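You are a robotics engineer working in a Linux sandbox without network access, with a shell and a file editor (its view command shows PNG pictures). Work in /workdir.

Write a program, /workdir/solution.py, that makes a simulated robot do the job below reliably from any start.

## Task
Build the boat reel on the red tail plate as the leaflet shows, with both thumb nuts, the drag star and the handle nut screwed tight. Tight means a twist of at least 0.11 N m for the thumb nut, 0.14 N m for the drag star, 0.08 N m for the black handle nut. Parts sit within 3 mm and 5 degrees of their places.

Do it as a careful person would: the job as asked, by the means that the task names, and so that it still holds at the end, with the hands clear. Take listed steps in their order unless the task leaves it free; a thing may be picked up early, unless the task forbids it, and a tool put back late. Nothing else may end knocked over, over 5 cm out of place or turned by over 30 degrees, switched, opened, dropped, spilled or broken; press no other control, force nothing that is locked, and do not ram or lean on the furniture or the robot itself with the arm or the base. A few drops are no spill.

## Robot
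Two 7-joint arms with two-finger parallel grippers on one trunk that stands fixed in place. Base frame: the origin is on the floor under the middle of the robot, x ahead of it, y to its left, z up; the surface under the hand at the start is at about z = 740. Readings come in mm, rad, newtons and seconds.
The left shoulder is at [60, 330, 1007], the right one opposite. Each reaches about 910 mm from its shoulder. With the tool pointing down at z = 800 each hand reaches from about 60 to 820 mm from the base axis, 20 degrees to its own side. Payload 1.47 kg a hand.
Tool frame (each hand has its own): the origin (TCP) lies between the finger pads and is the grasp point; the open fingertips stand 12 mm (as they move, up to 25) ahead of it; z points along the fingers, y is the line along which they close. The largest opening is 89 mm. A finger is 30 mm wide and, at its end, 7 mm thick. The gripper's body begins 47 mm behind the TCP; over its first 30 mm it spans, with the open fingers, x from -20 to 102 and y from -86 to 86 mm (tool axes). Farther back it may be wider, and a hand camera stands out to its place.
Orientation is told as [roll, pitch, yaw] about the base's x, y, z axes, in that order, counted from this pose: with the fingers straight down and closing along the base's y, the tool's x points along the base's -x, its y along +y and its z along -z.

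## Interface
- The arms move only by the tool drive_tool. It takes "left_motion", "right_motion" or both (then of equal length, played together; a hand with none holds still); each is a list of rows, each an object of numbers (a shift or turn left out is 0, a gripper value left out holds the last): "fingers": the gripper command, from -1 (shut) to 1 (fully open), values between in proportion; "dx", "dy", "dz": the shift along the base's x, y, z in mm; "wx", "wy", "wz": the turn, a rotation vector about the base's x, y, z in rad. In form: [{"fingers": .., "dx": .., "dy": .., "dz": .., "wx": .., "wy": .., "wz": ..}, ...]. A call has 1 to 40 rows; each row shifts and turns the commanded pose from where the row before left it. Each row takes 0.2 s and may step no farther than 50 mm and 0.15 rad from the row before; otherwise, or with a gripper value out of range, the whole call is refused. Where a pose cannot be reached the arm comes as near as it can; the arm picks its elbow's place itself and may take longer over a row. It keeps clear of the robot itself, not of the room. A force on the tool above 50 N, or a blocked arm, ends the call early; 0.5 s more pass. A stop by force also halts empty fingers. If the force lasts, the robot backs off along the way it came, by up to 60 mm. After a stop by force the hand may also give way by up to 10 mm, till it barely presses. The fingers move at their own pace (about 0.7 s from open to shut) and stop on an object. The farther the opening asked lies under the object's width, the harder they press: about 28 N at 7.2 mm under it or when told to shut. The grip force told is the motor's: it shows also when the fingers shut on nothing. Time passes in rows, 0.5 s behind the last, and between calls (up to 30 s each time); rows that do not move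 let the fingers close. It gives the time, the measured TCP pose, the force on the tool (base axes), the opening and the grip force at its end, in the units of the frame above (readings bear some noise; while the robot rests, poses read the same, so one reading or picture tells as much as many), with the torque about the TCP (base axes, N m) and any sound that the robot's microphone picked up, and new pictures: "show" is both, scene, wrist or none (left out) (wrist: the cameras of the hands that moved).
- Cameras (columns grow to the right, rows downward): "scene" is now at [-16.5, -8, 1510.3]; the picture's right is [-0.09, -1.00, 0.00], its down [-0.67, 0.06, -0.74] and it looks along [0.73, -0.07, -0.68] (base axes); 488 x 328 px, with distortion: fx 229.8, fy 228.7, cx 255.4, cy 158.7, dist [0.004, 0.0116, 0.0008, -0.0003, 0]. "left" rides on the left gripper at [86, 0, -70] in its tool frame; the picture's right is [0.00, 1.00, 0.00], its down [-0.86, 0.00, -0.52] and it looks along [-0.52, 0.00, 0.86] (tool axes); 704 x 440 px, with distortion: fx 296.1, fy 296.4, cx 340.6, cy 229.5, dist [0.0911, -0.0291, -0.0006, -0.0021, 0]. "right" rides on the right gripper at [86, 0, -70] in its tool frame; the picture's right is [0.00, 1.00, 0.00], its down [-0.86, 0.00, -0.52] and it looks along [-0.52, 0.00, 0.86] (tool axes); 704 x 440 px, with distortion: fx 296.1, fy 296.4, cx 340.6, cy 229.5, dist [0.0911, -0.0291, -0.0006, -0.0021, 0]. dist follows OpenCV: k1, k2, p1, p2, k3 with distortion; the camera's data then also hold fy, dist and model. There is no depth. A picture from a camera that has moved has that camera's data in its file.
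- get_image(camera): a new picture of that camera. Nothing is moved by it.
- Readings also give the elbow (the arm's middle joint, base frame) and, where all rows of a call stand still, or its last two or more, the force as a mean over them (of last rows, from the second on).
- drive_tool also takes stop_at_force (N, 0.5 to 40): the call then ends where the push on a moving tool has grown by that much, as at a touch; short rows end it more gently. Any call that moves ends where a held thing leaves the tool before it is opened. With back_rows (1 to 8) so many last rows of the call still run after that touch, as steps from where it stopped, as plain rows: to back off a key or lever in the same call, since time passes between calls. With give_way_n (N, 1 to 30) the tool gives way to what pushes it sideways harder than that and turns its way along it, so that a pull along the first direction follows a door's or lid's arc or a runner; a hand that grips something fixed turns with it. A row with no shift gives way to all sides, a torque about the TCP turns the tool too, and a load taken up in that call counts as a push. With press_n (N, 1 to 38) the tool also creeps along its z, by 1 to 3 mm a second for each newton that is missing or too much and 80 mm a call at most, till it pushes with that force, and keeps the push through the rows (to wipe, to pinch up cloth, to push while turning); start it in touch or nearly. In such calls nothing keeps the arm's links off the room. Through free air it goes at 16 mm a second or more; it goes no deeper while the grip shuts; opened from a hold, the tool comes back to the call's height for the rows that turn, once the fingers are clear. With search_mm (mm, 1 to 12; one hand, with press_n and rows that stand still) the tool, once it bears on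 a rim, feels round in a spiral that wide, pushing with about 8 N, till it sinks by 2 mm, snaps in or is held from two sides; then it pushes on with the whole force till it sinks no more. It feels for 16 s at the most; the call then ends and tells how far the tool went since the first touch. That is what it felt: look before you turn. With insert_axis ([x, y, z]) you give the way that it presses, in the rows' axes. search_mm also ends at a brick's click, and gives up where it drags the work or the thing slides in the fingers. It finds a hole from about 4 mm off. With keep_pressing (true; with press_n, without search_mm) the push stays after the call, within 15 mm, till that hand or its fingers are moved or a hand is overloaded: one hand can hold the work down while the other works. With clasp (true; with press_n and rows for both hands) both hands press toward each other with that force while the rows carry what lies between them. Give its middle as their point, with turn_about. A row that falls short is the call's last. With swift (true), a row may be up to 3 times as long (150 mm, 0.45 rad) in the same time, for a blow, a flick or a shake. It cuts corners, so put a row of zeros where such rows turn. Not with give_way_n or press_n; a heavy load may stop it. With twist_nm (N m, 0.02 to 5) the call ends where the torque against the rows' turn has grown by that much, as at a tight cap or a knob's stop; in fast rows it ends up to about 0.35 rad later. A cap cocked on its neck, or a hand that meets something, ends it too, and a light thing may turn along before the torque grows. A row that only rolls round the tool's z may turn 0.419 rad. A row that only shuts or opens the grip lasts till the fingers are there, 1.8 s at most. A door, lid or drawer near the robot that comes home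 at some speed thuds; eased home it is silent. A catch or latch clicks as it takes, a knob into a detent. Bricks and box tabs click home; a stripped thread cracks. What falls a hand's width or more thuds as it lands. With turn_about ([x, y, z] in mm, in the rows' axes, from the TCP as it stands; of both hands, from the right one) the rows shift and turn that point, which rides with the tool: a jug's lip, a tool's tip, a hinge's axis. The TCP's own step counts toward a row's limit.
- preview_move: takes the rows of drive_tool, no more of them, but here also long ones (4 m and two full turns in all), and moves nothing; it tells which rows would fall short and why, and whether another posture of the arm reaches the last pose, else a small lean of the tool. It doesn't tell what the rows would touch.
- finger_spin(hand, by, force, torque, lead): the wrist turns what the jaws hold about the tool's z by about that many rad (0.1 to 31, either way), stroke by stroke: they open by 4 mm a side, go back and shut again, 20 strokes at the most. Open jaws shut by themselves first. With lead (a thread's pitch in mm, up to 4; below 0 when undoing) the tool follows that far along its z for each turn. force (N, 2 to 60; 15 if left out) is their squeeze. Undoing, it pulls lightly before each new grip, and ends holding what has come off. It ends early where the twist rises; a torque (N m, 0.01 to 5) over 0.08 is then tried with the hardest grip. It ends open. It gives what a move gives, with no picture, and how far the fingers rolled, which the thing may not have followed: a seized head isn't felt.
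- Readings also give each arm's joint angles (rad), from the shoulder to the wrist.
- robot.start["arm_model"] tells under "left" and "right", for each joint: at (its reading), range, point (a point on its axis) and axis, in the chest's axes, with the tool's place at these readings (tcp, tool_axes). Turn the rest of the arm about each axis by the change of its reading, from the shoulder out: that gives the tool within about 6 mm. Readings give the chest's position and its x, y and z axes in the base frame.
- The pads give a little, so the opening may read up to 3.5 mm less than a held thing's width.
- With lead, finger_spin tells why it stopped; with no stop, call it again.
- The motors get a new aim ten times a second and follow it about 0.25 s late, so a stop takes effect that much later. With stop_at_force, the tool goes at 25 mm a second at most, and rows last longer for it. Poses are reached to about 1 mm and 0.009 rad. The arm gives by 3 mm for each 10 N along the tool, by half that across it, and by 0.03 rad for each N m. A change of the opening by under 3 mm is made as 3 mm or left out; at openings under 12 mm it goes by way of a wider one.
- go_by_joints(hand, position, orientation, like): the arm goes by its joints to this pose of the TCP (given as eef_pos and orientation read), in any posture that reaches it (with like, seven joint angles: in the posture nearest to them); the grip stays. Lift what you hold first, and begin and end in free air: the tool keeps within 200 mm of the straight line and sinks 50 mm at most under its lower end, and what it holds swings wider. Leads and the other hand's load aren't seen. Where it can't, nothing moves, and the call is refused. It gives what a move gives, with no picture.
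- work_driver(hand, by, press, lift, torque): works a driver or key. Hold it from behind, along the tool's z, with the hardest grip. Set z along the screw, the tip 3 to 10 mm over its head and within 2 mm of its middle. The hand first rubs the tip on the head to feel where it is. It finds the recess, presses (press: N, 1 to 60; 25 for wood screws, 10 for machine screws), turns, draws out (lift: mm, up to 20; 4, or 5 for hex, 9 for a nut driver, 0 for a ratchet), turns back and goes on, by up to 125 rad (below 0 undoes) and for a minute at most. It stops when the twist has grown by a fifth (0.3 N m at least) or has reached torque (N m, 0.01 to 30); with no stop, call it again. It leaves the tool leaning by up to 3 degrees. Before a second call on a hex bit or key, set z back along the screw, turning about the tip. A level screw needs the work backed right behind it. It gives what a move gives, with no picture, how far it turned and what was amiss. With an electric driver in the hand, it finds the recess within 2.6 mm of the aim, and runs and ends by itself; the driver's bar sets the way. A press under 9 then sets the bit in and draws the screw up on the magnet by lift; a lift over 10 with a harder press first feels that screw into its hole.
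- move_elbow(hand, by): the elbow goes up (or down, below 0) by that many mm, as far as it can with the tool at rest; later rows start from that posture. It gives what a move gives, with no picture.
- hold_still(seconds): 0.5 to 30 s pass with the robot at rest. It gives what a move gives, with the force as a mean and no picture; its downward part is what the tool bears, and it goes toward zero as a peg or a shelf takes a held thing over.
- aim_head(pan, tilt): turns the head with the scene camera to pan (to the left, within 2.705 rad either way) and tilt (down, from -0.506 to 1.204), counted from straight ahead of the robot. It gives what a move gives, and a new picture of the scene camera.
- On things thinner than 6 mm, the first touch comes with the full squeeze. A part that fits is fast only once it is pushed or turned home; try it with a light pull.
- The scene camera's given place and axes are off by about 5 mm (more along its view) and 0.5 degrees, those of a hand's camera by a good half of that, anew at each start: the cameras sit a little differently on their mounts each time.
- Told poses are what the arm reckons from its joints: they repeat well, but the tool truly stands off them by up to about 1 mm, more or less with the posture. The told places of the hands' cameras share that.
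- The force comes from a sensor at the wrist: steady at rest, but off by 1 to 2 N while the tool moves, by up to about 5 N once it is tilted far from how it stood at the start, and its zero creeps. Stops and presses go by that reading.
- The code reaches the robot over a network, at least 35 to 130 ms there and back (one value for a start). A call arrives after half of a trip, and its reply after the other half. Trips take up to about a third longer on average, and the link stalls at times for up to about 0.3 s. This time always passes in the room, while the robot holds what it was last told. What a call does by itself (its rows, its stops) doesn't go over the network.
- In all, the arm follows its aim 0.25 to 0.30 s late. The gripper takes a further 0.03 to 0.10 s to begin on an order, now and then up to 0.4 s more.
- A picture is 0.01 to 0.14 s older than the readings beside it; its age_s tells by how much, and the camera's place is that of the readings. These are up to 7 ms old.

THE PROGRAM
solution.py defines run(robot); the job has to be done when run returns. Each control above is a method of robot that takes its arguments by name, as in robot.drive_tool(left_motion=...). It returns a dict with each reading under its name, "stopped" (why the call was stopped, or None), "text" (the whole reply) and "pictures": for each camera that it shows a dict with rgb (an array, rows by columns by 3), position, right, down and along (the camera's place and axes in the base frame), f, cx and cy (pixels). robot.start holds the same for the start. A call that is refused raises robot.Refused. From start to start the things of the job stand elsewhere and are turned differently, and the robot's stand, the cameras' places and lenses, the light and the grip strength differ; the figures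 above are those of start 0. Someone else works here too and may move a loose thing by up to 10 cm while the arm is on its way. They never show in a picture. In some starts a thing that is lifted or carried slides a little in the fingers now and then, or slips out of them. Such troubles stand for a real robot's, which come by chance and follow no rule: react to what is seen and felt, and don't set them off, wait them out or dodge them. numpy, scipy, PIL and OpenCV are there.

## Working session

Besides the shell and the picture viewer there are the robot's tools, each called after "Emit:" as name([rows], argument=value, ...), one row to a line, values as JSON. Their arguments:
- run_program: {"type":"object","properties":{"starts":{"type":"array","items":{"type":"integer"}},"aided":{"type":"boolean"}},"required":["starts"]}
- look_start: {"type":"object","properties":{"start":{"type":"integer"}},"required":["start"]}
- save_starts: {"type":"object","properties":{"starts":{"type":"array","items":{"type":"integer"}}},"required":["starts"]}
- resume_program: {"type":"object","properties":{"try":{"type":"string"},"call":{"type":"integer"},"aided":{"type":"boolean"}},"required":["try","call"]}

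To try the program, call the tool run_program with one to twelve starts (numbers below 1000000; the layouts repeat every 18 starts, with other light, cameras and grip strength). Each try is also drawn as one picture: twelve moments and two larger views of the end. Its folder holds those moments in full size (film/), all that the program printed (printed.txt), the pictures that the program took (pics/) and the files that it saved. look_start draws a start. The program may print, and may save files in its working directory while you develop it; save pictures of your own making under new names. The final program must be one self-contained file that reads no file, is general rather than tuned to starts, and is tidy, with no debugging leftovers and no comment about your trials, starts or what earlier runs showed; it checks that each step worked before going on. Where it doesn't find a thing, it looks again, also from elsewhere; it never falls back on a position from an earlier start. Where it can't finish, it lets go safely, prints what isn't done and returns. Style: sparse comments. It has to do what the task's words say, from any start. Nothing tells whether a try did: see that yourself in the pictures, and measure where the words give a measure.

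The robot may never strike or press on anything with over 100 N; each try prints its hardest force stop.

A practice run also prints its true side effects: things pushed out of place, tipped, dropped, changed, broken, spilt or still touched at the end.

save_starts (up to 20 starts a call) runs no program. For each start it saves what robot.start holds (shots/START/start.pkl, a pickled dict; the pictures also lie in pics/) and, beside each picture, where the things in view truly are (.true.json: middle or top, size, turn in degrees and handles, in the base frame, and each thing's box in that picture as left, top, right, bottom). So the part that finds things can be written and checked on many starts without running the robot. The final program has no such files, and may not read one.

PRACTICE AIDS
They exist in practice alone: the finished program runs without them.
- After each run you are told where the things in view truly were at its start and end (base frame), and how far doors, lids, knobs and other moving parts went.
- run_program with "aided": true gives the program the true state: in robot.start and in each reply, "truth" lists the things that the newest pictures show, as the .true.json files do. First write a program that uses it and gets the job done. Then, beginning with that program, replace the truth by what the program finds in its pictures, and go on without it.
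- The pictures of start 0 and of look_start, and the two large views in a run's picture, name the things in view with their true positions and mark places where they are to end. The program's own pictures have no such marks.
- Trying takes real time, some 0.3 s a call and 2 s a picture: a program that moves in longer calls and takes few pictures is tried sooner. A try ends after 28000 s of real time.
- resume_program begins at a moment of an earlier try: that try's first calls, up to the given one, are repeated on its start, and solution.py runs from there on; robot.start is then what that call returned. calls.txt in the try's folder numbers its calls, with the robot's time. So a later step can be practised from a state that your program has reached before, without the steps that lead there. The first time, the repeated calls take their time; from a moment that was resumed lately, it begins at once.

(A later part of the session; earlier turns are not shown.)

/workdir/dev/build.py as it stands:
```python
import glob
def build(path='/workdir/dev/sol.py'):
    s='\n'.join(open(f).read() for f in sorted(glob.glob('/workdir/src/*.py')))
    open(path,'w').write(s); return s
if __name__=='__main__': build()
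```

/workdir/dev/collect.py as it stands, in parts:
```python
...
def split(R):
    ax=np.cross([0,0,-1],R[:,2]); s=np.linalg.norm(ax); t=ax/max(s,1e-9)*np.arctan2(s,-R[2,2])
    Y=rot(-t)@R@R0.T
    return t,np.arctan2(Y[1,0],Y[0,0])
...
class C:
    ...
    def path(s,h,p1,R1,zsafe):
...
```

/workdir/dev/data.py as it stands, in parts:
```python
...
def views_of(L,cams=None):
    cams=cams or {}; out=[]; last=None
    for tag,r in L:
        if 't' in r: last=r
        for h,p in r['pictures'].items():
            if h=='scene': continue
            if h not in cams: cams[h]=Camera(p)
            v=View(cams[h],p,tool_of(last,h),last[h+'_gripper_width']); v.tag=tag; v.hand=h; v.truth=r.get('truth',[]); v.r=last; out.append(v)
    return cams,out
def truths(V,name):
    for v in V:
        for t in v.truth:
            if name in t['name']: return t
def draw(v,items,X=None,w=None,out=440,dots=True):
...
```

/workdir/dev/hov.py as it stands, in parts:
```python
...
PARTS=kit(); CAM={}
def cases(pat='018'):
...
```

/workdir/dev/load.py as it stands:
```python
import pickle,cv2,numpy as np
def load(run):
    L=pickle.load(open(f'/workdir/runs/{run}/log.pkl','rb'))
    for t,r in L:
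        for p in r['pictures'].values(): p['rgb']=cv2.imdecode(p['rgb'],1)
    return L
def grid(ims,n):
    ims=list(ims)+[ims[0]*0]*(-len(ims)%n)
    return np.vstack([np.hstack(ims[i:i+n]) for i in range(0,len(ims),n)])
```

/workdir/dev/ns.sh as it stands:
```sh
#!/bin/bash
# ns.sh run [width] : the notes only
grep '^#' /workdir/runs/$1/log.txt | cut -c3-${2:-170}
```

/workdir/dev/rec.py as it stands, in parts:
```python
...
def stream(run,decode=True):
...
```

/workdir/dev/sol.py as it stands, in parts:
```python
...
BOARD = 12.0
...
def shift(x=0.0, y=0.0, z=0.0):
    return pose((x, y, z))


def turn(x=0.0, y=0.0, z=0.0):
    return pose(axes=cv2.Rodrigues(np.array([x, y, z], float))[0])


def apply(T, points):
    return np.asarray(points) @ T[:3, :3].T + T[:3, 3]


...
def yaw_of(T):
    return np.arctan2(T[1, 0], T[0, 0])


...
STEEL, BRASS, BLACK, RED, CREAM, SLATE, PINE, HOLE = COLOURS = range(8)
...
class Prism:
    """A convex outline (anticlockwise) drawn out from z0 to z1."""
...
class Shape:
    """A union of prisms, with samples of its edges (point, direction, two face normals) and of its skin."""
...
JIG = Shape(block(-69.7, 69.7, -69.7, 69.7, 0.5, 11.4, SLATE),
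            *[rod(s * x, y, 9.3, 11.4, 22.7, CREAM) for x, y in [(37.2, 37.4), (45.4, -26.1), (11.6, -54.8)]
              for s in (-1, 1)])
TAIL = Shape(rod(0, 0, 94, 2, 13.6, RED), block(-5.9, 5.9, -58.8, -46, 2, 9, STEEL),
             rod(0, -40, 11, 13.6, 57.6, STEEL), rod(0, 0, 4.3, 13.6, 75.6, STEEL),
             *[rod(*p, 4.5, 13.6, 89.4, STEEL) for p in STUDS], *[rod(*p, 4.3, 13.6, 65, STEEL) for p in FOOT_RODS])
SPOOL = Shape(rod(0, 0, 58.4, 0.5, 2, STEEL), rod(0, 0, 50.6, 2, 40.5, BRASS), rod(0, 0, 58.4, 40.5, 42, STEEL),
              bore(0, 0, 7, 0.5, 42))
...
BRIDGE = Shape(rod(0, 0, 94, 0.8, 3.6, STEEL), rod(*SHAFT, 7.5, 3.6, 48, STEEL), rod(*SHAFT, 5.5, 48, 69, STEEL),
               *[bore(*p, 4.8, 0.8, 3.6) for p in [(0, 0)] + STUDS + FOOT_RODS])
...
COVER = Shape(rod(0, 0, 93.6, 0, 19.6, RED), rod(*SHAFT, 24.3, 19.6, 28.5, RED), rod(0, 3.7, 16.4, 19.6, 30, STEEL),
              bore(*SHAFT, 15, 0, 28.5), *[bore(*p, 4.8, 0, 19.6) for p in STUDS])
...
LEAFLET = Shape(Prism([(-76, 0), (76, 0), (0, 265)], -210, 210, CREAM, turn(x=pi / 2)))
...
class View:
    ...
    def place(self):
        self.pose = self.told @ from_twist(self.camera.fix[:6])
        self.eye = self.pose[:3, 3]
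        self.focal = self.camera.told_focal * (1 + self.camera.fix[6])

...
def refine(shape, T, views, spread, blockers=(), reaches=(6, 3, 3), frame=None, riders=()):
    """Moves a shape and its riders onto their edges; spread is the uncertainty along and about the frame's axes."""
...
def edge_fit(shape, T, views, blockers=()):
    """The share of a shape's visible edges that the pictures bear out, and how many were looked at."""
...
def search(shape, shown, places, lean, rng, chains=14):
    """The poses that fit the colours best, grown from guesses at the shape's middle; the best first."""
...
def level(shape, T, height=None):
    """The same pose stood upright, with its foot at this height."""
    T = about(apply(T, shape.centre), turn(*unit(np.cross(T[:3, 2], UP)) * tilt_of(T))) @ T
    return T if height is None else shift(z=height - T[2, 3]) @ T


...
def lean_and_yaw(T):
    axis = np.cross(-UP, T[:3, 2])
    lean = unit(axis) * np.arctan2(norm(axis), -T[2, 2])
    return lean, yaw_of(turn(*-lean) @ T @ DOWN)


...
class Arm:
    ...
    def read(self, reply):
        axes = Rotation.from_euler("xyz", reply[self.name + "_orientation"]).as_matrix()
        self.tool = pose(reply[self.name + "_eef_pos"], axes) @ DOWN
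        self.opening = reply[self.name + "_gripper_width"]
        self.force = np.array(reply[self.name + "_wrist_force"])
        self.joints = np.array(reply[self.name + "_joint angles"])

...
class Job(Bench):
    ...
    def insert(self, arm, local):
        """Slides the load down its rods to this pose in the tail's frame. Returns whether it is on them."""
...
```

```bash
cd /workdir; cat > /tmp/b1.py <<'E'
import sys; sys.path.insert(0,'/workdir/dev')
from hov import *
C=[c for c in cases() if c['P'].spins!=5 and (c['tilt']<3 or c['tilt']>170)]
def grip(c,spread,reaches=(6,3,3)):
    part=c['P']; T=c['tool']@c['grip']; closing=c['grip'][1,:3]
    frame=T@shift(*part.grip[:2],np.mean(part.grip[2:]))@turn(z=np.arctan2(-closing[0],closing[1]))
    sp=list(spread); sp[5]=sp[5] if part.spins else 1e-4
    return refine(part.shape,T,[c['view']],sp,(),reaches,frame) if spread[0] else T
def reel(c,P,spread,reaches=(5,3),rid=(SPOOL,BRIDGE,COVER)):
    if not spread[0]: return c['tail']
    B=[(PARTS[i].shape,T) for i,T in c['built']]
    back=level(TAIL,c['tail'],c['jig'][2,3]+BOARD)@inv(c['tail'])
    return refine(TAIL,back@c['tail'],[c['view']],spread,[(JIG,c['jig']),*[b for b in B if b[0] not in rid],(c['P'].shape,P)],reaches,riders=[(s,back@T) for s,T in B if s in rid])
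def ev(name,gs,rs,show=False,**k):
    E=[];Y=[]
    for c in C:
        P=grip(c,gs); T=reel(c,P,rs,**k); part=c['P']
        seat=apply(part.seat,part.shape.centre)
        est=apply(P,part.shape.centre)[:2]-apply(T,seat)[:2]
        tru=c['true_part'][:2]-(c['true_tail']+apply(turn(z=np.radians(c['tail_yaw'])),seat)[:2])
        R=(turn(z=lean_and_yaw(c['tool'])[1])[:3,:3]@np.diag([-1,1,1]))[:2,:2]
        E.append((est-tru)@R)
        if part.spins==1: Y.append(np.degrees(wr(yaw_of(P)-yaw_of(c['tool']@c['grip'])))-((c['dyaw']+90)%180-90)-(np.degrees(yaw_of(T))-c['tail_yaw']))
    E=np.array(E); n=norm(E,axis=1)
    print('%-22s mean %s sd %s rms %.2f >1.5: %d  yaw rms %.2f'%(name,E.mean(0).round(2),E.std(0).round(2),np.sqrt((n**2).mean()),(n>1.5).sum(),np.sqrt(np.mean(np.square(Y)))),flush=True)
    if show:
        for P in PARTS: print('   ',P.name[:6],*['(%.1f %.1f)'%tuple(e) for c,e in zip(C,E) if c['P'] is P])
if __name__=='__main__':
    print(len(C))
    O=[0]*6
    ev('none',O,O)
    ev('now',[1.5,.3,.7,.004,.015,.02],[1,1,.5,.001,.001,.012],True)
    ev('reel only',O,[1,1,.05,1e-4,1e-4,.012])
    ev('frozen z',[1.5,1,.05,1e-4,1e-4,.004],[1,1,.05,1e-4,1e-4,.004],True)
    ev('frozen z tighter',[.5,.3,.05,1e-4,1e-4,.002],[.5,.5,.05,1e-4,1e-4,.002])
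    ev('z .15',[1,.5,.15,1e-3,1e-3,.002],[1,1,.15,1e-4,1e-4,.002])
E
python3 /tmp/b1.py
```

```text
135
none                   mean [0.  0.1] sd [0.9 0.8] rms 1.26 >1.5: 31  yaw rms 1.00
now                    mean [-0.1  0.1] sd [0.8 0.6] rms 1.04 >1.5: 13  yaw rms 0.88
    spool (0.5 0.6) (0.2 1.0) (-0.5 -0.0) (-0.6 0.3) (0.7 -0.3) (-0.0 0.5) (1.0 0.7) (-0.6 -0.4) (-0.1 0.1) (0.3 0.3)
    foot (0.1 0.1) (-1.0 -0.3) (-0.9 -0.9) (-0.5 -0.5) (-0.2 -0.3) (-1.0 0.1) (-0.8 0.4) (0.8 0.1) (0.0 0.1) (-1.2 0.2)
    pillar (-0.3 -0.3) (-0.6 0.6) (-1.3 0.6) (-1.5 -0.1) (-2.0 0.5) (-1.2 -0.2) (-0.7 1.0) (1.1 -0.0) (-1.1 0.1) (0.2 -0.1)
    pillar (0.3 0.2) (0.4 0.7) (0.0 0.5) (0.3 0.4) (-1.1 0.3) (0.3 0.7) (1.1 0.4) (-0.5 0.1) (0.1 -0.4)
    bridge (-0.2 0.3) (0.2 -0.0) (-0.4 1.4) (-0.4 0.0) (-1.1 0.2) (0.9 0.5) (0.6 -0.2) (0.6 0.3) (-0.9 0.4) (-0.7 0.0)
    pinion (-1.4 0.2) (0.9 1.3) (-0.4 1.4) (1.1 0.1) (-0.5 0.1) (0.1 0.2) (0.3 0.9)
    main g (-0.5 0.1) (1.2 -1.1) (0.7 0.7) (1.5 0.4) (-0.8 0.2) (1.4 0.1) (0.2 -0.3) (-0.4 0.8) (0.0 1.0) (1.6 1.1)
    drag w (0.2 -0.2) (0.8 -0.6) (-1.0 -0.1) (-1.7 -0.3) (-0.5 0.5) (-1.8 0.2) (-1.2 0.3) (1.1 1.0) (-0.2 1.5) (0.4 0.8)
    spacer (0.1 -0.9) (-0.3 -1.2) (-0.9 -0.2) (-0.8 -0.6) (-2.5 0.4) (0.1 0.2) (1.2 0.3) (-1.0 0.2) (-0.8 0.7)
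    side c (-0.4 -0.7) (-0.4 -1.4) (-0.4 1.1) (-0.9 0.4) (-1.3 0.8) (-0.2 -1.2) (0.3 0.3) (-0.5 0.1) (-0.7 -0.8) (-0.5 -1.1) (-0.5 -0.9) (1.0 -0.5)
    thumb  (0.1 -0.6) (1.4 -0.7) (0.7 -0.8) (-0.2 0.4) (-0.4 -0.7) (0.0 0.5) (0.0 -0.9) (0.2 1.2) (1.0 -0.9) (0.4 -0.3)
    thumb  (-0.6 0.1) (-1.3 0.0) (-0.4 -0.2) (1.1 -0.9) (-1.3 0.5) (-1.3 -0.2) (-0.1 -0.4) (-0.3 0.6) (0.7 -0.1) (-1.2 0.4)
    drag s
    crank (1.2 0.2) (1.3 0.8) (0.4 0.3) (0.6 0.7) (0.1 0.6) (0.7 0.3) (0.3 0.5) (0.5 0.5) (1.1 1.1) (0.8 0.2) (0.7 1.2)
    handle (-0.7 -0.4) (0.2 -1.0) (-1.1 -1.2) (-0.3 -0.0) (-0.0 -0.5) (-0.3 0.2) (0.8 1.1)
reel only              mean [-0.1  0.2] sd [0.8 0.7] rms 1.14 >1.5: 25  yaw rms 0.85
frozen z               mean [0.1 0.1] sd [0.8 0.6] rms 1.01 >1.5: 17  yaw rms 0.90
    spool (0.6 0.5) (0.7 0.9) (0.1 -0.1) (-0.0 0.3) (0.8 -0.3) (-0.4 0.5) (1.4 0.7) (-0.2 -0.5) (0.6 0.0) (0.3 0.3)
    foot (1.2 0.3) (-0.6 -0.4) (-0.0 -1.0) (-0.9 -0.4) (-0.1 -0.2) (-0.9 0.1) (-0.4 0.1) (1.0 -0.0) (0.1 0.1) (-0.1 0.3)
    pillar (-0.1 -0.0) (0.0 0.6) (-1.0 0.5) (-1.8 0.0) (-1.6 0.6) (-1.1 -0.4) (-1.0 0.9) (1.4 0.4) (-0.7 0.2) (0.5 -0.2)
    pillar (0.3 0.3) (0.6 0.7) (0.2 0.2) (0.5 0.6) (-1.2 0.3) (0.2 0.6) (1.2 0.5) (-0.4 0.2) (0.2 -0.4)
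    bridge (-0.5 -0.0) (0.5 0.2) (0.2 1.5) (0.5 0.2) (-1.6 0.0) (1.1 0.3) (0.1 -0.5) (0.5 0.0) (-1.4 0.2) (-0.2 0.1)
    pinion (-1.6 0.4) (1.3 1.2) (-0.5 1.3) (1.2 0.2) (-0.2 0.2) (0.3 -0.2) (0.4 1.1)
    main g (-0.3 0.3) (0.8 -1.1) (-0.1 0.8) (1.5 0.5) (-0.6 0.1) (0.4 0.2) (0.4 -0.2) (-0.1 0.8) (-0.2 1.0) (1.4 0.9)
    drag w (0.2 -0.1) (1.4 -0.4) (-0.4 -0.0) (-1.7 -0.5) (-0.1 0.5) (-1.2 -0.1) (-0.5 0.3) (1.9 0.7) (0.1 1.4) (0.6 0.7)
    spacer (0.4 -0.5) (0.0 -1.1) (-0.0 0.1) (-0.7 -0.7) (-2.0 0.2) (0.6 -0.3) (1.5 -0.1) (-0.8 0.3) (-0.4 0.8)
    side c (-0.5 -0.6) (-0.2 -1.3) (-0.3 1.1) (-0.2 0.6) (-2.1 0.6) (-0.3 -1.3) (0.0 0.3) (-0.2 0.1) (-0.3 -0.6) (-0.6 -0.9) (-0.5 -1.0) (0.9 -0.5)
    thumb  (0.7 -0.6) (1.6 -0.7) (0.6 -1.0) (-0.2 0.1) (-0.2 -0.9) (0.6 -0.1) (0.3 -0.9) (0.4 0.7) (1.0 -0.9) (0.5 -0.6)
    thumb  (-0.5 0.2) (-0.7 0.0) (0.0 -0.3) (1.8 -0.9) (-0.9 0.2) (-1.1 -0.3) (-0.1 0.1) (0.4 0.4) (1.0 0.0) (-1.1 0.4)
    drag s
    crank (0.7 0.2) (0.8 0.7) (0.1 0.2) (0.6 0.7) (-0.4 0.4) (0.8 0.1) (0.5 0.5) (-0.1 0.2) (1.0 0.9) (0.9 0.2) (0.4 1.1)
    handle (-0.8 -0.3) (0.2 -0.8) (-1.1 -1.2) (-0.0 -0.5) (0.5 -0.7) (-0.4 0.2) (0.8 1.2)
frozen z tighter       mean [0.  0.1] sd [0.8 0.6] rms 0.97 >1.5: 12  yaw rms 0.96
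z .15                  mean [0.  0.1] sd [0.8 0.6] rms 1.00 >1.5: 12  yaw rms 0.96
```

```bash
cd /workdir; cat > /tmp/bt.py <<'E'
import glob,re
for d in sorted(glob.glob('runs/018*')):
    L=open(d+'/log.txt').read().split('\n'); out=[]
    for i,l in enumerate(L):
        if l.startswith('# BITES'):
            j=max(k for k in range(i) if L[k].startswith('# stroke') and re.search(r'/1.60',L[k]))
            Fz=lambda s:float(re.search(r'F\[\S+ \S+ (\S+)\]',s).group(1)); z=lambda s:float(re.search(r'[lr]\[\S+ \S+ (\S+)\|',s).group(1))
            w=float(l.split()[3][1:]); h=L[i+1].split()[-1] if 'INSERT' in L[i+1] else ''
            out.append('%s:%s%s pull%.1f dz%.1f %s'%(L[j-1].split()[2][:2],l.split()[2][0],l.split()[4][0],Fz(L[j+1])-w,z(L[j+1])-z(L[j-1]),h))
    print(d[-2:],' | '.join(out))
E
python3 /tmp/bt.py
```

```text
18 th:TT pull-5.3 dz0.5 h4.9 | th:TT pull-5.0 dz0.9 h5.6 | dr:TT pull-3.2 dz0.1 h6.8 | ha:TF pull-1.9 dz0.0 h7.4
20 th:TT pull-5.4 dz0.4 h5.1 | th:FF pull-0.3 dz3.1  | th:FF pull-0.1 dz3.1  | th:FF pull-0.2 dz2.7  | th:TT pull-5.2 dz0.9 h4.8 | dr:TT pull-1.5 dz0.5 h6.7 | ha:TF pull-6.4 dz0.3 h8.0
21 th:TT pull-4.7 dz0.4 h4.8 | th:TT pull0.0 dz3.3 h8.1 | dr:TT pull-0.5 dz0.1 h6.4 | ha:TT pull-3.3 dz0.3 h6.9
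22 th:TT pull-0.2 dz0.0 h4.8 | th:TF pull-5.7 dz0.7 h6.2 | dr:TT pull-7.3 dz1.0 h7.5 | ha:TT pull-6.8 dz0.2 h6.6
23 th:TT pull-4.5 dz0.7 h4.2 | th:FF pull0.8 dz3.5  | th:FF pull-0.1 dz2.9  | th:TT pull-4.7 dz0.0 h3.6 | dr:TT pull-3.7 dz0.3 h7.7 | ha:TT pull-6.7 dz0.3 h7.3
25 th:TT pull-3.3 dz0.7 h5.7 | th:FF pull0.4 dz3.3  | th:TT pull0.3 dz3.0 h7.2 | dr:TT pull-4.7 dz1.1 h8.5
26 th:TT pull0.4 dz3.2 h7.4 | th:TT pull-5.0 dz1.0 h5.1 | dr:TT pull0.1 dz3.2 h9.3
27 th:TT pull-2.1 dz0.6 h6.1 | th:TT pull-4.0 dz0.1 h5.1 | dr:TT pull1.0 dz0.1 h6.9 | ha:FF pull-0.6 dz0.0  | ha:TT pull-4.7 dz0.3 h7.4
32 th:TT pull-3.0 dz0.2 h5.0 | th:TF pull-6.5 dz1.2 h6.2 | dr:TT pull-1.4 dz0.1 h6.3 | ha:TF pull-7.0 dz0.4 h8.3
35 th:TT pull-5.2 dz0.9 h4.7 | th:TT pull0.1 dz2.9 h7.3 | dr:TT pull-5.5 dz0.6 h7.7 | ha:TT pull-6.7 dz0.2 h7.6
```

```bash
cd /workdir; dev/ns.sh 018_start22 200 | grep -E 'SURVEY|INSPECT|GRIP|PLAN|INSERT' | cut -c1-150 | head -48
```

```text
SURVEY 16s [639.6 0.4 751.0] y0.1 TRUE 640 0 y0 z752 -2.8 -1.8 -6.8 -1.0 -1.0 -5.6 -4.7 -0.5 -3.2 0.4 -1.9 1.4 -0.7 -7.2
INSPECT 0s spool True [582.4 131.2 773.2] t0 y1 TRUE d[0.6 -0.2 -0.2] t0 y86 z752
PLAN 9s spool right  c2.6 [575 133 803 ln5 sp606 ro-1.0] [634 -5 816 ln5 sp565 ro0.3] goal z765 t0 tipz 30.0
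GRIP moved -1.3 0.5 -1.2 -0.1 -0.1 -0.0 e0.80 n150 [638.4 -1.3 855.4] t0 y60 TRUE d[0.6 -0.7 0.6] t0 y145 z835
INSERT True h-0.3
INSPECT 1s foot True [553.2 286.3 757.4] t88 y-174 TRUE d[-0.2 0.7 1.6] t89 y-90 z739
PLAN 3s foot right PARK c7.4 [548 277 779 ln54 sp584 ro1.9] [420 43 772 ln36 sp565 ro0.5] goal z740 t0 tipz 13.0
GRIP moved 0.5 1.4 0.3 0.2 -0.0 -0.4 e0.74 n94 [420.1 19.2 787.8] t0 y179 TRUE d[0.9 2.8 2.2] t0 y-180 z767
INSPECT 1s foot True [420.3 23.9 760.1] t0 y-179 TRUE d[0.7 0.1 1.9] t0 y-180 z740
PLAN 0s foot right  c1.2 [421 24 794 ln0 sp432 ro0.8] [640 38 821 ln0 sp614 ro-2.1] goal z765 t0 tipz 33.0
GRIP moved -0.7 0.1 0.5 0.8 -0.0 0.2 e0.68 n152 [638.8 37.7 847.2] t1 y0 TRUE d[1.2 -0.7 1.8] t1 y0 z826
INSERT True h0.2
INSPECT 1s pillar True [521.9 121.1 760.3] t0 y19 TRUE d[1.1 -0.1 1.7] t0 y148 z740
PLAN 3s pillar left  c1.1 [526 116 784 ln5 sp420 ro-0.6] [685 0 810 ln5 sp613 ro0.5] goal z765 t0 tipz 20.5
GRIP moved -0.4 1.9 0.4 -0.2 -0.1 0.0 e0.81 n27 [674.7 0.6 871.1] t0 y74 TRUE d[1.3 0.4 2.9] t1 y-157 z852
GRIP moved 0.0 0.2 0.0 -0.1 -0.0 0.0 e0.82 n27 [680.1 1.5 863.9] t0 y74 TRUE d[1.9 -0.5 3.1] t0 y-157 z845
GRIP moved 0.1 -0.2 -0.1 -0.1 -0.1 -0.0 e0.81 n27 [678.7 0.9 864.5] t0 y74 TRUE d[2.3 0.1 2.5] t0 y-157 z845
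INSERT True h-1.8
INSPECT 2s pillar True [839.4 174.9 745.9] t88 y-75 TRUE d[-75.4 -132.9 16.1] t0 y90 z740
PLAN NONE
INSPECT 2s pillar True [833.6 173.2 746.4] t80 y110 TRUE d[-69.6 -131.2 15.6] t0 y90 z740
PLAN NONE
INSPECT 1s pillar True [849.1 175.8 744.1] t90 y104 TRUE d[-85.1 -133.8 17.9] t0 y90 z740
PLAN NONE
INSPECT 1s pillar True [763.4 43.2 761.8] t0 y104 TRUE d[0.6 -1.2 0.2] t0 y90 z740
PLAN 5s pillar left  c1.6 [757 50 777 ln15 sp619 ro-0.5] [592 2 802 ln15 sp498 ro0.7] goal z765 t0 tipz 13.0
GRIP moved -0.5 -0.3 -0.1 0.3 -0.4 -0.0 e0.75 n28 [601.7 1.6 870.6] t1 y149 TRUE d[-0.7 0.4 0.4] t0 y136 z849
GRIP moved 0.4 0.4 -0.2 0.3 -0.5 0.0 e0.76 n28 [601.9 0.8 816.6] t0 y150 TRUE d[-0.9 0.2 0.4] t1 y137 z795
GRIP moved 0.0 0.0 -0.1 0.1 -0.2 -0.0 e0.80 n28 [601.4 1.6 816.1] t0 y149 TRUE d[-0.4 0.4 0.9] t1 y136 z795
INSERT True h26.3
INSPECT 1s bridge plate True [705.7 319.7 793.6] t0 y-0 TRUE d[0.3 0.3 0.4] t0 y0 z760
PLAN 1s bridge plate left  c-0.5 [706 296 794 ln5 sp560 ro-1.0] [640 -23 844 ln5 sp590 ro-0.5] goal z808 t0 tipz 11.0
GRIP moved 0.4 0.3 -0.9 -0.5 -0.4 -0.8 e0.81 n124 [640.0 2.0 881.8] t1 y-2 TRUE d[-0.0 -0.0 2.2] t1 y0 z849
INSERT True h-1.1
INSPECT 1s pinion True [800.9 354.6 744.5] t4 y-177 TRUE d[-0.9 0.4 1.5] t0 y-66 z740
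PLAN 1s pinion left  c2.5 [797 354 770 ln9 sp624 ro0.0] [640 3 845 ln5 sp581 ro-0.9] goal z813 t0 tipz 7.0
GRIP moved 0.1 -0.2 -0.0 0.0 0.0 0.0 e0.50 n28 [640.4 0.9 841.4] t0 y104 TRUE d[-0.4 0.1 1.6] t4 y-145 z837
INSERT True h0.3
INSPECT 0s main gear True [873.1 314.8 744.0] t0 y34 TRUE d[-0.1 0.2 0.0] t0 y-167 z740
PLAN 2s main gear left  c6.0 [872 315 769 ln25 sp641 ro0.1] [640 -21 845 ln25 sp538 ro-1.1] goal z815 t0 tipz 7.0
GRIP moved 1.6 -1.0 0.0 0.0 -0.0 -0.0 e0.58 n60 [640.5 -24.4 889.3] t0 y-46 TRUE d[-0.5 1.4 -0.3] t0 y113 z885
GRIP moved -0.2 0.1 -0.2 -0.1 -0.1 0.0 e0.67 n61 [640.2 -21.4 850.1] t0 y-46 TRUE d[-0.2 1.4 -0.1] t0 y113 z846
INSERT True h1.9
INSPECT 0s drag washer True [591.9 -140.0 758.7] t0 y99 TRUE d[0.1 -0.0 1.3] t0 y0 z759
PLAN 2s drag washer right  c2.1 [592 -140 781 ln0 sp489 ro-0.2] [640 -22 848 ln0 sp588 ro0.8] goal z824 t0 tipz -1.0
GRIP moved 0.3 1.0 -0.0 -0.2 -0.0 0.0 e0.76 n56 [639.6 -22.6 887.7] t1 y164 TRUE d[1.4 0.6 3.3] t0 y63 z889
GRIP moved -0.1 0.2 0.0 -0.0 0.0 0.0 e0.73 n56 [639.1 -20.5 860.7] t0 y164 TRUE d[0.9 0.5 3.3] t1 y62 z862
GRIP moved 0.2 -0.1 -0.0 -0.1 -0.0 0.0 e0.72 n56 [639.3 -21.1 861.3] t0 y164 TRUE d[1.7 1.1 2.7] t0 y62 z863
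```

```bash
cd /workdir; dev/ns.sh 018_start20 170 | sed -n '/FIT foot/,/FIT pillar/p' | grep -v REEL; dev/ns.sh 018_start22 170 | sed -n '/FIT thumb/,/STROKES/p' | grep -v REEL | head -24; grep -h -B3 'GO FAILED' runs/018*/log.txt | grep -v 'held thing' | grep -B2 'GO FAILED' | cut -c1-170 | head -40; awk '{for(i=1;i<=NF;i++) if($i=="tilt") print $(i+1)}' alltrue.txt | sort -n | uniq -c | paste -sd' '
```

```text
FIT foot call 40
INSPECT 1s foot True [750.7 206.2 759.6] t89 y-88 TRUE d[0.3 -1.2 0.4] t90 y91 z752
PLAN 1s foot left PARK c13.6 [734 206 782 ln13 sp557 ro0.3] [456 -5 771 ln12 sp431 ro-1.5] goal z752 t90 tipz 33.0
PICK True
GRIP moved 0.5 1.3 0.9 0.4 -0.1 -0.2 e0.68 n166 [450.6 -19.3 772.7] t90 y-22 TRUE d[-0.6 -0.7 1.3] t91 y-2 z765
INSPECT 1s foot True [449.7 -20.4 747.9] t90 y157 TRUE d[0.3 -0.6 0.1] t90 y-22 z740
PLAN 3s foot left PARK c4.1 [459 1 769 ln48 sp441 ro-2.2] [442 -40 785 ln42 sp546 ro-0.8] goal z740 t0 tipz 28.0
PICK True
GRIP moved -0.0 -0.3 -0.7 0.6 0.0 0.0 e0.74 n99 [449.7 -20.4 785.7] t1 y-22 TRUE d[-0.7 -0.6 0.3] t180 y-22 z764
INSPECT 1s foot False [463.8 15.1 748.1] t90 y-22 TRUE d[0.2 -0.1 -0.1] t90 y-22 z740
INSPECT 1s foot True [463.8 15.3 748.2] t90 y-22 TRUE d[0.2 -0.3 -0.2] t90 y-22 z740
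PLAN 3s foot left PARK c3.8 [456 -3 770 ln36 sp511 ro-0.8] [450 2 782 ln54 sp387 ro-2.3] goal z740 t0 tipz 28.0
PICK True
GRIP moved -0.5 -0.5 -0.8 0.2 -0.0 -0.5 e0.74 n144 [450.3 -21.0 786.9] t0 y180 TRUE d[-0.3 0.0 2.1] t1 y-180 z767
INSPECT 1s foot True [450.7 -52.0 748.0] t89 y179 TRUE d[-0.7 -1.0 0.0] t90 y0 z740
PLAN 3s foot right PARK c3.4 [450 -77 770 ln47 sp362 ro2.2] [450 2 788 ln42 sp569 ro0.6] goal z740 t0 tipz 30.5
PICK True
GRIP moved -0.3 -0.0 0.9 0.2 -0.0 0.1 e0.68 n101 [450.3 -20.8 788.1] t0 y180 TRUE d[-0.3 -0.2 -0.1] t1 y179 z766
INSPECT 1s foot True [448.9 -48.3 747.9] t89 y180 TRUE d[0.1 -0.7 0.1] t90 y0 z740
PLAN 3s foot right PARK c3.9 [449 -71 770 ln47 sp365 ro2.2] [442 -0 785 ln42 sp513 ro0.8] goal z740 t0 tipz 28.0
PICK True
GRIP moved -0.4 0.8 0.2 0.4 0.0 0.5 e0.65 n100 [450.6 -21.2 786.6] t0 y-157 TRUE d[0.4 0.2 0.4] t1 y-158 z764
INSPECT 1s foot True [449.5 -19.0 762.0] t0 y-157 TRUE d[0.5 -1.0 0.0] t0 y-158 z740
PLAN 0s foot right  c0.9 [449 -19 796 ln0 sp424 ro-1.8] [640 39 822 ln0 sp615 ro1.0] goal z766 t0 tipz 33.0
PICK True
GRIP moved 0.3 -0.8 0.2 -1.7 0.0 -0.5 e0.73 n183 [640.5 38.5 847.8] t2 y-1 TRUE d[0.5 -0.5 0.2] t0 y0 z826
INSERT True h0.2
HEIGHT 0.10009671837610767 [640.0 39.4 787.7] t0 y0 TRUE d[1.0 -1.4 0.3] t0 y0 z766
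FIT pillar call 131
FIT thumb nut call 283
INSPECT 1s thumb nut True [740.5 -385.0 747.0] t89 y-1 TRUE d[0.5 0.0 2.0] t90 y-90 z736
PLAN 2s thumb nut right PARK c15.9 [741 -398 769 ln1 sp610 ro-1.5] [461 6 771 ln0 sp447 ro-0.2] goal z749 t90 tipz 17.0
PICK True
GRIP moved -0.2 -0.3 -0.6 -0.1 0.2 0.0 e0.69 n30 [449.2 -0.5 773.9] t90 y-60 TRUE d[0.8 -0.5 1.1] t89 y29 z763
INSPECT 1s thumb nut True [450.0 -0.2 748.2] t88 y163 TRUE d[1.0 0.2 0.8] t90 y29 z736
PLAN 4s thumb nut left PARK c6.5 [439 -8 770 ln10 sp433 ro-1.7] [440 -4 772 ln48 sp411 ro2.2] goal z744 t30 tipz 14.0
PICK True
GO FAILED [439 -5 797 ln48 sp406 ro2.2] 0.76 0.35 0.11 2.16 -0.85 0.70 0.36
INSPECT 1s thumb nut True [451.1 6.5 747.9] t90 y-169 TRUE d[0.9 0.5 1.1] t90 y98 z737
PLAN 4s thumb nut right PARK c6.9 [450 19 769 ln12 sp488 ro0.9] [438 3 770 ln48 sp395 ro-2.2] goal z744 t30 tipz 12.0
PICK True
GRIP moved -0.5 -0.0 0.1 -0.1 0.2 -0.0 e0.86 n28 [449.4 -1.0 773.5] t30 y131 TRUE d[-0.4 -0.0 0.5] t30 y-70 z763
INSPECT 1s thumb nut True [443.9 1.3 743.5] t1 y-160 TRUE d[1.1 -0.3 1.5] t0 y-75 z740
PLAN 1s thumb nut left  c2.1 [444 2 768 ln1 sp428 ro-0.8] [678 1 862 ln0 sp632 ro1.0] goal z833 t0 tipz 4.0
PICK True
GRIP moved -0.2 -0.7 -0.1 -0.3 0.1 -0.0 e0.81 n28 [677.4 0.8 854.1] t1 y-45 TRUE d[0.6 0.2 1.9] t1 y40 z851
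stroke 1.60/1.60 0.13   679.2 0.8 F -2.2 0.3 4.3
BITES True w0.3 True
INSERT True h4.8
STROKES ('left', '120 deg', '[679 4 860 ln0 sp631 ro2.1]')
FIT thumb nut call 422
INSPECT 1s thumb nut True [682.3 -398.3 744.7] t0 y74 TRUE d[0.7 -0.7 0.3] t0 y150 z740
PLAN 1s thumb nut right  c1.1 [681 -404 768 ln0 sp549 ro1.4] [598 -5 860 ln0 sp561 ro0.5] goal z832 t0 tipz 3.0
143 413.0 main_gear   l[575.8 319.8 803.0|-0.002 0.002 -2.969] F[-0.3 0.2 0.1] M[-0.03 -0.04 0.00] w31.5 g24 
# PICK True
# GO FAILED [689 35 915 ln0 sp638 ro-0.9] 0.22 0.38 -0.07 1.86 0.04 0.90 -0.08
--
305 813.6 thumb_nut   l[439.6 -8.7 805.4|0.047 -0.166 0.536] F[0.4 0.1 -0.1] M[-0.04 0.06 0.02] w17.5 g28 
# PICK True
# GO FAILED [439 -5 797 ln48 sp406 ro2.2] 0.76 0.35 0.11 2.16 -0.85 0.70 0.36
--
644 1505.6 handle_nut   r[520.9 -408.0 803.8|-0.011 -0.052 1.937] F[-0.4 -0.2 -0.5] M[0.03 -0.09 0.02] w18.5 g28 
# PICK True
# GO FAILED [638 -27 916 ln0 sp597 ro0.8] 0.14 0.27 0.04 1.95 0.02 0.92 0.20
--
140 348.6 pinion  {'swift': True} l[538.9 459.7 980.3|-0.004 0.002 -3.140] F[-0.3 0.1 0.1] M[0.00 -0.02 0.00] w22.3 g0 
141 352.0 pinion  {'swift': True} l[540.2 459.7 980.2|-0.004 0.002 -3.140] F[-0.2 0.2 0.1] M[-0.02 -0.01 -0.01] w22.3 g0 
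# GO FAILED [600 144 849 ln42 sp490 ro0.3] 0.04 0.09 -0.32 1.91 0.03 1.15 -0.28
--
181 462.5 spacer   r[554.1 -317.8 806.0|0.002 -0.002 -3.114] F[0.3 0.2 0.0] M[-0.06 0.02 -0.01] w14.5 g28 
# PICK True
# GO FAILED [591 78 918 ln0 sp614 ro0.1] -0.13 0.38 0.53 1.87 -0.23 0.96 0.16
--
439 983.6 drag_star   r[781.9 -305.6 801.9|0.000 0.088 -2.485] F[-0.2 -0.2 -0.4] M[-0.02 -0.06 0.00] w53.9 g28 
# PICK True
# GO FAILED [587 69 912 ln5 sp587 ro0.7] -0.19 0.99 0.50 1.00 -0.39 1.16 -0.49
--
124 362.9 pinion  {'swift': True} l[540.1 459.6 980.8|0.002 -0.002 -3.140] F[-0.3 -0.1 0.0] M[0.03 -0.05 -0.02] w13.2 g28 
125 367.2 pinion  {'swift': True} l[540.1 459.5 979.4|0.002 -0.002 -3.140] F[0.2 -0.4 0.1] M[0.06 0.02 -0.02] w13.2 g28 
# GO FAILED [684 -43 865 ln5 sp638 ro-0.3] -0.21 0.08 -0.06 1.90 0.01 1.16 -0.27
--
150 427.8 pinion  {'swift': True} r[540.1 -459.6 979.8|0.000 0.005 -3.136] F[0.2 0.2 0.1] M[-0.03 0.02 0.01] w22.4 g0 
151 432.5 pinion  {'swift': True} r[539.7 -460.8 979.7|0.000 0.005 -3.136] F[0.2 0.0 0.5] M[0.01 0.02 0.01] w22.4 g0 
# GO FAILED [656 -13 857 ln33 sp575 ro1.4] -0.73 0.09 0.48 1.91 -0.04 1.15 -0.24
    266 0       2 8       1 13       1 15       1 17       1 18       1 23       1 31       2 33       1 44       1 89       6 90       1 105       1 112       1 164
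```

```bash
cd /workdir; cat > /tmp/tl.py <<'E'
import sys; sys.path.insert(0,'/workdir/dev')
from rec import stream
import numpy as np
run,name,lo,hi=sys.argv[1],sys.argv[2],int(sys.argv[3]),int(sys.argv[4])
for t,r in stream(run,False):
    n=r['call'][0]
    if lo<=n<=hi:
        kw=r['call'][2]; h='left' if 'left_motion' in kw else 'right'
        print(n,h[0],np.array(r[h+'_eef_pos']).round(1),np.array(r[h+'_orientation']).round(2),'w',r[h+'_gripper_width'],'F',r[h+'_wrist_force'],'STOP' if r['stopped'] else '',*['%s t%d y%d z%d'%(x['centre'],x['tilt'],x['yaw'],x['foot_top_z'][0]) for x in r['truth'] if x['name']==name])
E
grep -n -E 'PICK|INSPECT' -B1 runs/018_start20/log.txt | grep -E 'foot ' | grep -v INSPECT | sed -n 1,14p | cut -c1-30 | paste -sd' '; python3 /tmp/tl.py 018_start20 'reel foot' 61 68;  python3 /tmp/tl.py 018_start20 'reel foot' 83 90; python3 /tmp/tl.py 018_start20 'reel foot' 96 102; grep -h 'reel foot' alltrue.txt
```

```text
69-44 138.4 foot  {'swift': Tr 77-50 154.4 foot   l[733.8 205 88-59 176.8 foot  {'swift': Tr 96-65 194.9 foot   l[458.3 0.4 107-74 217.0 foot  {'swift': T 112-78 228.2 foot  {'swift': T 119-83 241.8 foot   l[456.7 -3 130-92 263.1 foot  {'swift': T 137-97 277.6 foot   r[448.9 -7 148-106 299.3 foot  {'swift':  156-112 317.6 foot   r[447.9 - 165-119 333.8 foot  {'swift':  172-124 345.6 foot   r[450.2 -
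61 l [473.5  38.1 805.1] [-0.01  0.85  1.17] w 58.8 F [-0.2, 0.0, -0.4]  [450.0, -21.0, 748.0] t90 y-113 z740
62 l [464.2  15.8 783.5] [-0.01  0.85  1.17] w 58.8 F [-0.1, 0.2, -0.2]  [450.0, -21.0, 748.0] t90 y-113 z740
63 l [4.587e+02 5.000e-01 7.686e+02] [-0.01  0.84  1.17] w 58.8 F [-0.2, -0.1, -0.3]  [450.0, -21.0, 748.0] t90 y-113 z740
64 l [4.584e+02 4.000e-01 7.685e+02] [-0.01  0.84  1.17] w 46.8 F [-0.2, 0.1, -0.2]  [450.0, -21.0, 749.0] t90 y-120 z740
65 l [4.583e+02 4.000e-01 8.045e+02] [-0.01  0.84  1.17] w 46.8 F [-0.2, 0.1, -1.0]  [449.0, -21.0, 784.0] t90 y-138 z776
66 l [441.6 -39.7 808.7] [-0.   -0.74  1.18] w 46.8 F [-0.3, -0.2, -0.6]  [449.0, -21.0, 786.0] t180 y-112 z764
67 l [442.1 -39.2 810.6] [ 0.   -0.73  1.17] w 46.8 F [-0.4, -0.2, -0.5]  [450.0, -21.0, 788.0] t179 y-112 z765
68 l [441.7 -39.6 785. ] [ 0.   -0.73  1.18] w 46.8 F [-0.2, -0.1, 0.6] STOP [449.0, -21.0, 762.0] t179 y-112 z740
83 l [456.7  -3.3 805.3] [-0.01 -0.64  1.2 ] w 46.8 F [-0.4, -0.2, -0.6]  [464.0, 14.0, 784.0] t90 y-93 z776
84 l [4.497e+02 3.000e-01 8.078e+02] [-0.    0.94  1.57] w 46.8 F [-0.2, 0.0, -0.9]  [450.0, -21.0, 789.0] t1 y90 z767
85 l [4.491e+02 6.000e-01 8.086e+02] [-0.    0.94  1.58] w 46.8 F [-0.2, 0.0, -0.8]  [450.0, -21.0, 789.0] t0 y90 z767
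86 l [4.493e+02 7.000e-01 7.814e+02] [-0.    0.94  1.58] w 46.8 F [-0.2, 0.0, -0.7]  [450.0, -21.0, 762.0] t0 y90 z740
87 l [449.4   0.8 781.4] [-0.    0.94  1.58] w 55.9 F [0.0, -0.1, -0.2]  [450.0, -39.0, 755.0] t53 y90 z735
88 l [448.   44.1 814.1] [-0.    0.94  1.58] w 55.9 F [-0.1, -0.1, -0.3]  [450.0, -53.0, 748.0] t90 y-91 z740
89 l [476.6 -13.6 821.7] [0.44 0.14 2.35] w 88.9 F [-0.2, 0.0, -0.1]  [450.0, -53.0, 748.0] t90 y-91 z740
90 l [415.3  -8.7 859. ] [-0.38 -0.3   1.55] w 88.9 F [-0.3, -0.1, 0.2]  [450.0, -53.0, 748.0] t90 y-91 z740
96 r [449.4 -76.9 769.8] [ 0.01  0.81 -1.57] w 46.8 F [-0.3, -0.7, 1.5]  [451.0, -53.0, 749.0] t90 y69 z740
97 r [448.9 -77.3 805.3] [ 0.01  0.81 -1.57] w 46.8 F [-0.5, -0.8, 0.5]  [450.0, -53.0, 784.0] t90 y71 z776
98 r [450.1  -0.  813.5] [-0.   -0.73 -1.57] w 46.8 F [0.6, -0.9, -1.0]  [450.0, -21.0, 788.0] t1 y89 z766
99 r [ 4.501e+02 -1.000e-01  8.120e+02] [-0.   -0.73 -1.57] w 46.8 F [0.4, -1.0, -0.8]  [450.0, -21.0, 787.0] t1 y89 z764
100 r [4.503e+02 4.000e-01 7.873e+02] [-0.   -0.73 -1.57] w 46.8 F [0.5, -0.8, 2.1]  [451.0, -21.0, 762.0] t1 y89 z740
101 r [ 4.500e+02 -2.000e-01  7.855e+02] [-0.   -0.73 -1.57] w 55.9 F [0.3, -1.2, -0.2]  [450.0, -52.0, 755.0] t123 y-91 z736
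102 r [449.6  36.7 827. ] [-0.   -0.73 -1.57] w 55.9 F [0.6, -1.1, -0.3]  [449.0, -49.0, 748.0] t90 y-91 z740
    reel foot          [648, 147, 752] [17, 76, 44] yaw -90.0 tilt 112 [734.0, 769.0] 
    reel foot          [478, 256, 748] [17, 76, 44] yaw 177.0 tilt 90 [740.0, 757.0] 
    reel foot          [751, 205, 760] [17, 76, 44] yaw 1.0 tilt 90 [752.0, 769.0] 
    reel foot          [586, 234, 762] [17, 76, 44] yaw 149.0 tilt 0 [740.0, 784.0] 
    reel foot          [553, 287, 759] [17, 76, 44] yaw -180.0 tilt 89 [739.0, 778.0] 
    reel foot          [479, 203, 762] [17, 76, 44] yaw 41.0 tilt 0 [740.0, 784.0] 
    reel foot          [522, 291, 762] [17, 76, 44] yaw -130.0 tilt 0 [740.0, 784.0] 
    reel foot          [503, 236, 762] [17, 76, 44] yaw -118.0 tilt 0 [740.0, 784.0] 
    reel foot          [476, 449, 762] [17, 76, 44] yaw 165.0 tilt 0 [740.0, 784.0] 
    reel foot          [625, 262, 774] [17, 76, 44] yaw 45.0 tilt 0 [752.0, 796.0] 
    reel foot          [622, 140, 774] [17, 76, 44] yaw -149.0 tilt 0 [752.0, 796.0] 
    reel foot          [551, 311, 774] [17, 76, 44] yaw 83.0 tilt 0 [752.0, 796.0] 
    reel foot          [618, 29, 774] [17, 76, 44] yaw -153.0 tilt 0 [752.0, 796.0] 
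    reel foot          [490, 35, 748] [17, 76, 44] yaw -78.0 tilt 90 [740.0, 757.0] 
    reel foot          [550, 359, 762] [17, 76, 44] yaw -2.0 tilt 0 [740.0, 784.0] 
    reel foot          [498, 210, 762] [17, 76, 44] yaw -133.0 tilt 0 [740.0, 784.0] 
    reel foot          [474, 318, 762] [17, 76, 44] yaw -90.0 tilt 0 [740.0, 784.0] 
    reel foot          [501, 334, 762] [17, 76, 44] yaw 160.0 tilt 0 [740.0, 784.0] 
```

```bash
cd /workdir; cat > /tmp/v2.py <<'E'
import sys; sys.path.insert(0,'/workdir/dev')
from data import *
L=stream('018_start22'); cams,V=views_of(L)
import glob
s=pickle.load(open(sorted(glob.glob('runs/018_start22/ck*.pkl'),key=lambda f:int(f.split('/ck')[1][:-4]))[3],'rb'))
for a,t in zip(('left','right'),s['arms']): cams[a].fix=t['fix']; cams[a].white=t['white']
for v in V: v.place()
print(s['d']['leaflet'][:3,3],np.degrees(yaw_of(s['d']['leaflet'])))
ims=[]; X=np.array([839.4,174.9,746])
for v in V:
    if v.tag=='pillar' and norm(v.eye-X)<260 and len(ims)<3:
        ims.append(draw(v,[(LEAFLET,s['d']['leaflet'])],X,90,400)); print(v.r['call'][0],v.eye)
cv2.imwrite('v/a.png',grid(ims,3))
E
python3 /tmp/v2.py; dev/ns.sh 018_start22 | head -18 | cut -c1-110 | grep pillar
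```

```text
[913.52 -35.12 739.99] 13.021381799467074
94 [834.79 225.6  919.96]
95 [658.12 128.12 912.9 ]
96 [874.72 278.6  887.58]
   pillar [522.6 121.1 761.8] t0 y-122 TRUE d[0.4 -0.1 0.2] t0 y148 z740
   pillar [833.3 173.2 744.8] t85 y-75 TRUE d[-69.3 -131.2 17.2] t0 y90 z740
```

View /workdir/v/a.png

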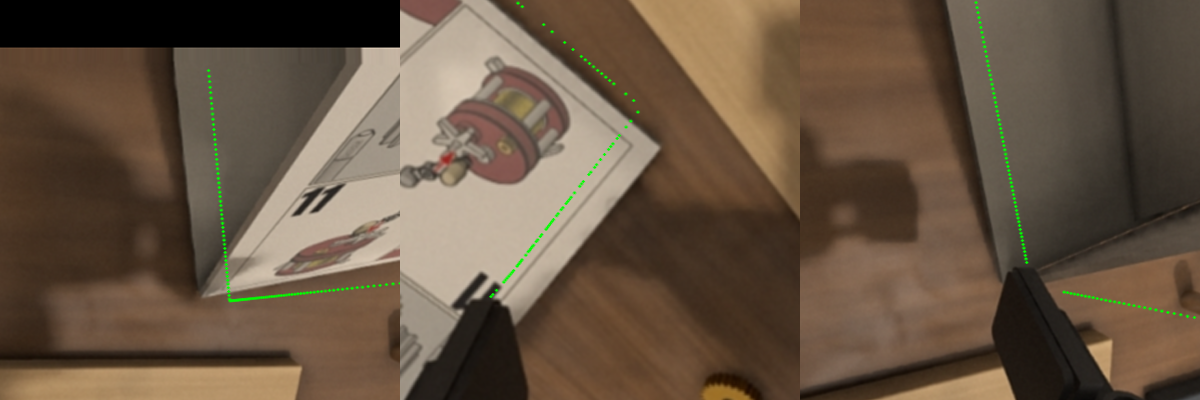

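```bash
cd /workdir; grep -i -h leaflet alltrue.txt | head -4; cat > /tmp/v3.py <<'E'
import sys; sys.path.insert(0,'/workdir/dev')
from data import *
import glob
ims=[]
for d in sorted(glob.glob('runs/018*')):
    L=stream(d[5:],False)[:24]
    for _,r in L:
        for p in r['pictures'].values(): p['rgb']=cv2.imdecode(p['rgb'],1)
    cams,V=views_of(L)
    s=pickle.load(open(sorted(glob.glob(d+'/ck*.pkl'),key=lambda f:int(f.split('/ck')[1][:-4]))[0],'rb'))
    T=s['d']['leaflet']; t=truths(V,'leaf')
    print(d[-2:],T[:3,3],'%.1f'%np.degrees(yaw_of(T)),'jig',s['d']['jig'][:2,3],t and (t['centre'],t['yaw'],t['size']), 'e%.2f n%d'%edge_fit(LEAFLET,T,V[2:]))
E
python3 /tmp/v3.py
```

```text
18 [954.14  11.04 739.97] 6.7 jig [690.82  50.69] ([968.0, 16.0, 873.0], -84.0, [420.0, 193.0, 265.0]) e0.67 n672
20 [921.15   5.95 740.03] 10.3 jig [640.17   1.14] ([937.0, 15.0, 873.0], -80.0, [420.0, 193.0, 265.0]) e0.56 n723
21 [974.47   5.54 739.99] 3.0 jig [689.89   0.89] None e0.52 n711
22 [913.52 -35.12 739.99] 13.0 jig [639.64   0.46] ([933.0, -15.0, 873.0], -78.0, [420.0, 193.0, 265.0]) e0.43 n742
23 [882.91 -47.67 740.01] -3.7 jig [589.7  -49.67] ([903.0, -53.0, 873.0], -94.0, [420.0, 193.0, 265.0]) e0.71 n944
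25 [ 909.13 -123.59  740.02] 2.2 jig [639.44 -98.64] ([926.0, -115.0, 873.0], -87.0, [420.0, 193.0, 265.0]) e0.50 n678
26 [856.49 130.98 740.08] 2.2 jig [589.54 100.15] None e0.60 n982
27 [961.97  -7.46 740.05] -7.6 jig [689.81 -49.26] ([979.0, -22.0, 873.0], -98.0, [420.0, 193.0, 265.0]) e0.47 n734
32 [877.61 -29.54 740.08] -1.2 jig [590.2 -49.9] ([894.0, -28.0, 873.0], -91.0, [420.0, 193.0, 265.0]) e0.67 n946
35 [878.87 -49.51 740.03] 0.8 jig [589.41 -49.84] None e0.57 n853
```

```bash
cd /workdir; cat > /tmp/v4.py <<'E'
import sys; sys.path.insert(0,'/workdir/dev')
from data import *
import glob
def get(d):
    L=stream(d[5:],False)[:24]
    for _,r in L:
        for p in r['pictures'].values(): p['rgb']=cv2.imdecode(p['rgb'],1)
    cams,V=views_of(L)
    s=pickle.load(open(sorted(glob.glob(d+'/ck*.pkl'),key=lambda f:int(f.split('/ck')[1][:-4]))[0],'rb'))
    for a,t in zip(('left','right'),s['arms']): cams[a].fix=t['fix']; cams[a].white=t['white']
    for v in V: v.place()
    return s,V
if __name__=='__main__':
    s,V=get('runs/018_start22'); t=truths(V,'leaf'); T=shift(*t['centre'][:2],740)@turn(z=np.radians(t['yaw']+90))
    S=Shape(Prism([(-96.5, 0), (96.5, 0), (-20, 265)], -210, 210, CREAM, turn(x=pi / 2)))
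    print([(i,v.eye.round()) for i,v in enumerate(V)][14:26])
    cv2.imwrite('v/a.png',grid([draw(V[i],[(S,T)]) for i in (20,21,22,25)],2))
E
python3 /tmp/v4.py
```

```text
[(14, array([664., -81., 999.])), (15, array([ 663.,  422., 1006.])), (16, array([ 663., -250., 1001.])), (17, array([ 663.,  253., 1006.])), (18, array([ 663., -420., 1001.])), (19, array([ 661.,   82., 1006.])), (20, array([ 754.,  -80., 1001.])), (21, array([ 754.,  422., 1007.])), (22, array([ 754., -253., 1001.])), (23, array([ 755.,  251., 1006.])), (24, array([ 755., -418., 1000.])), (25, array([ 754.,   84., 1006.]))]
```

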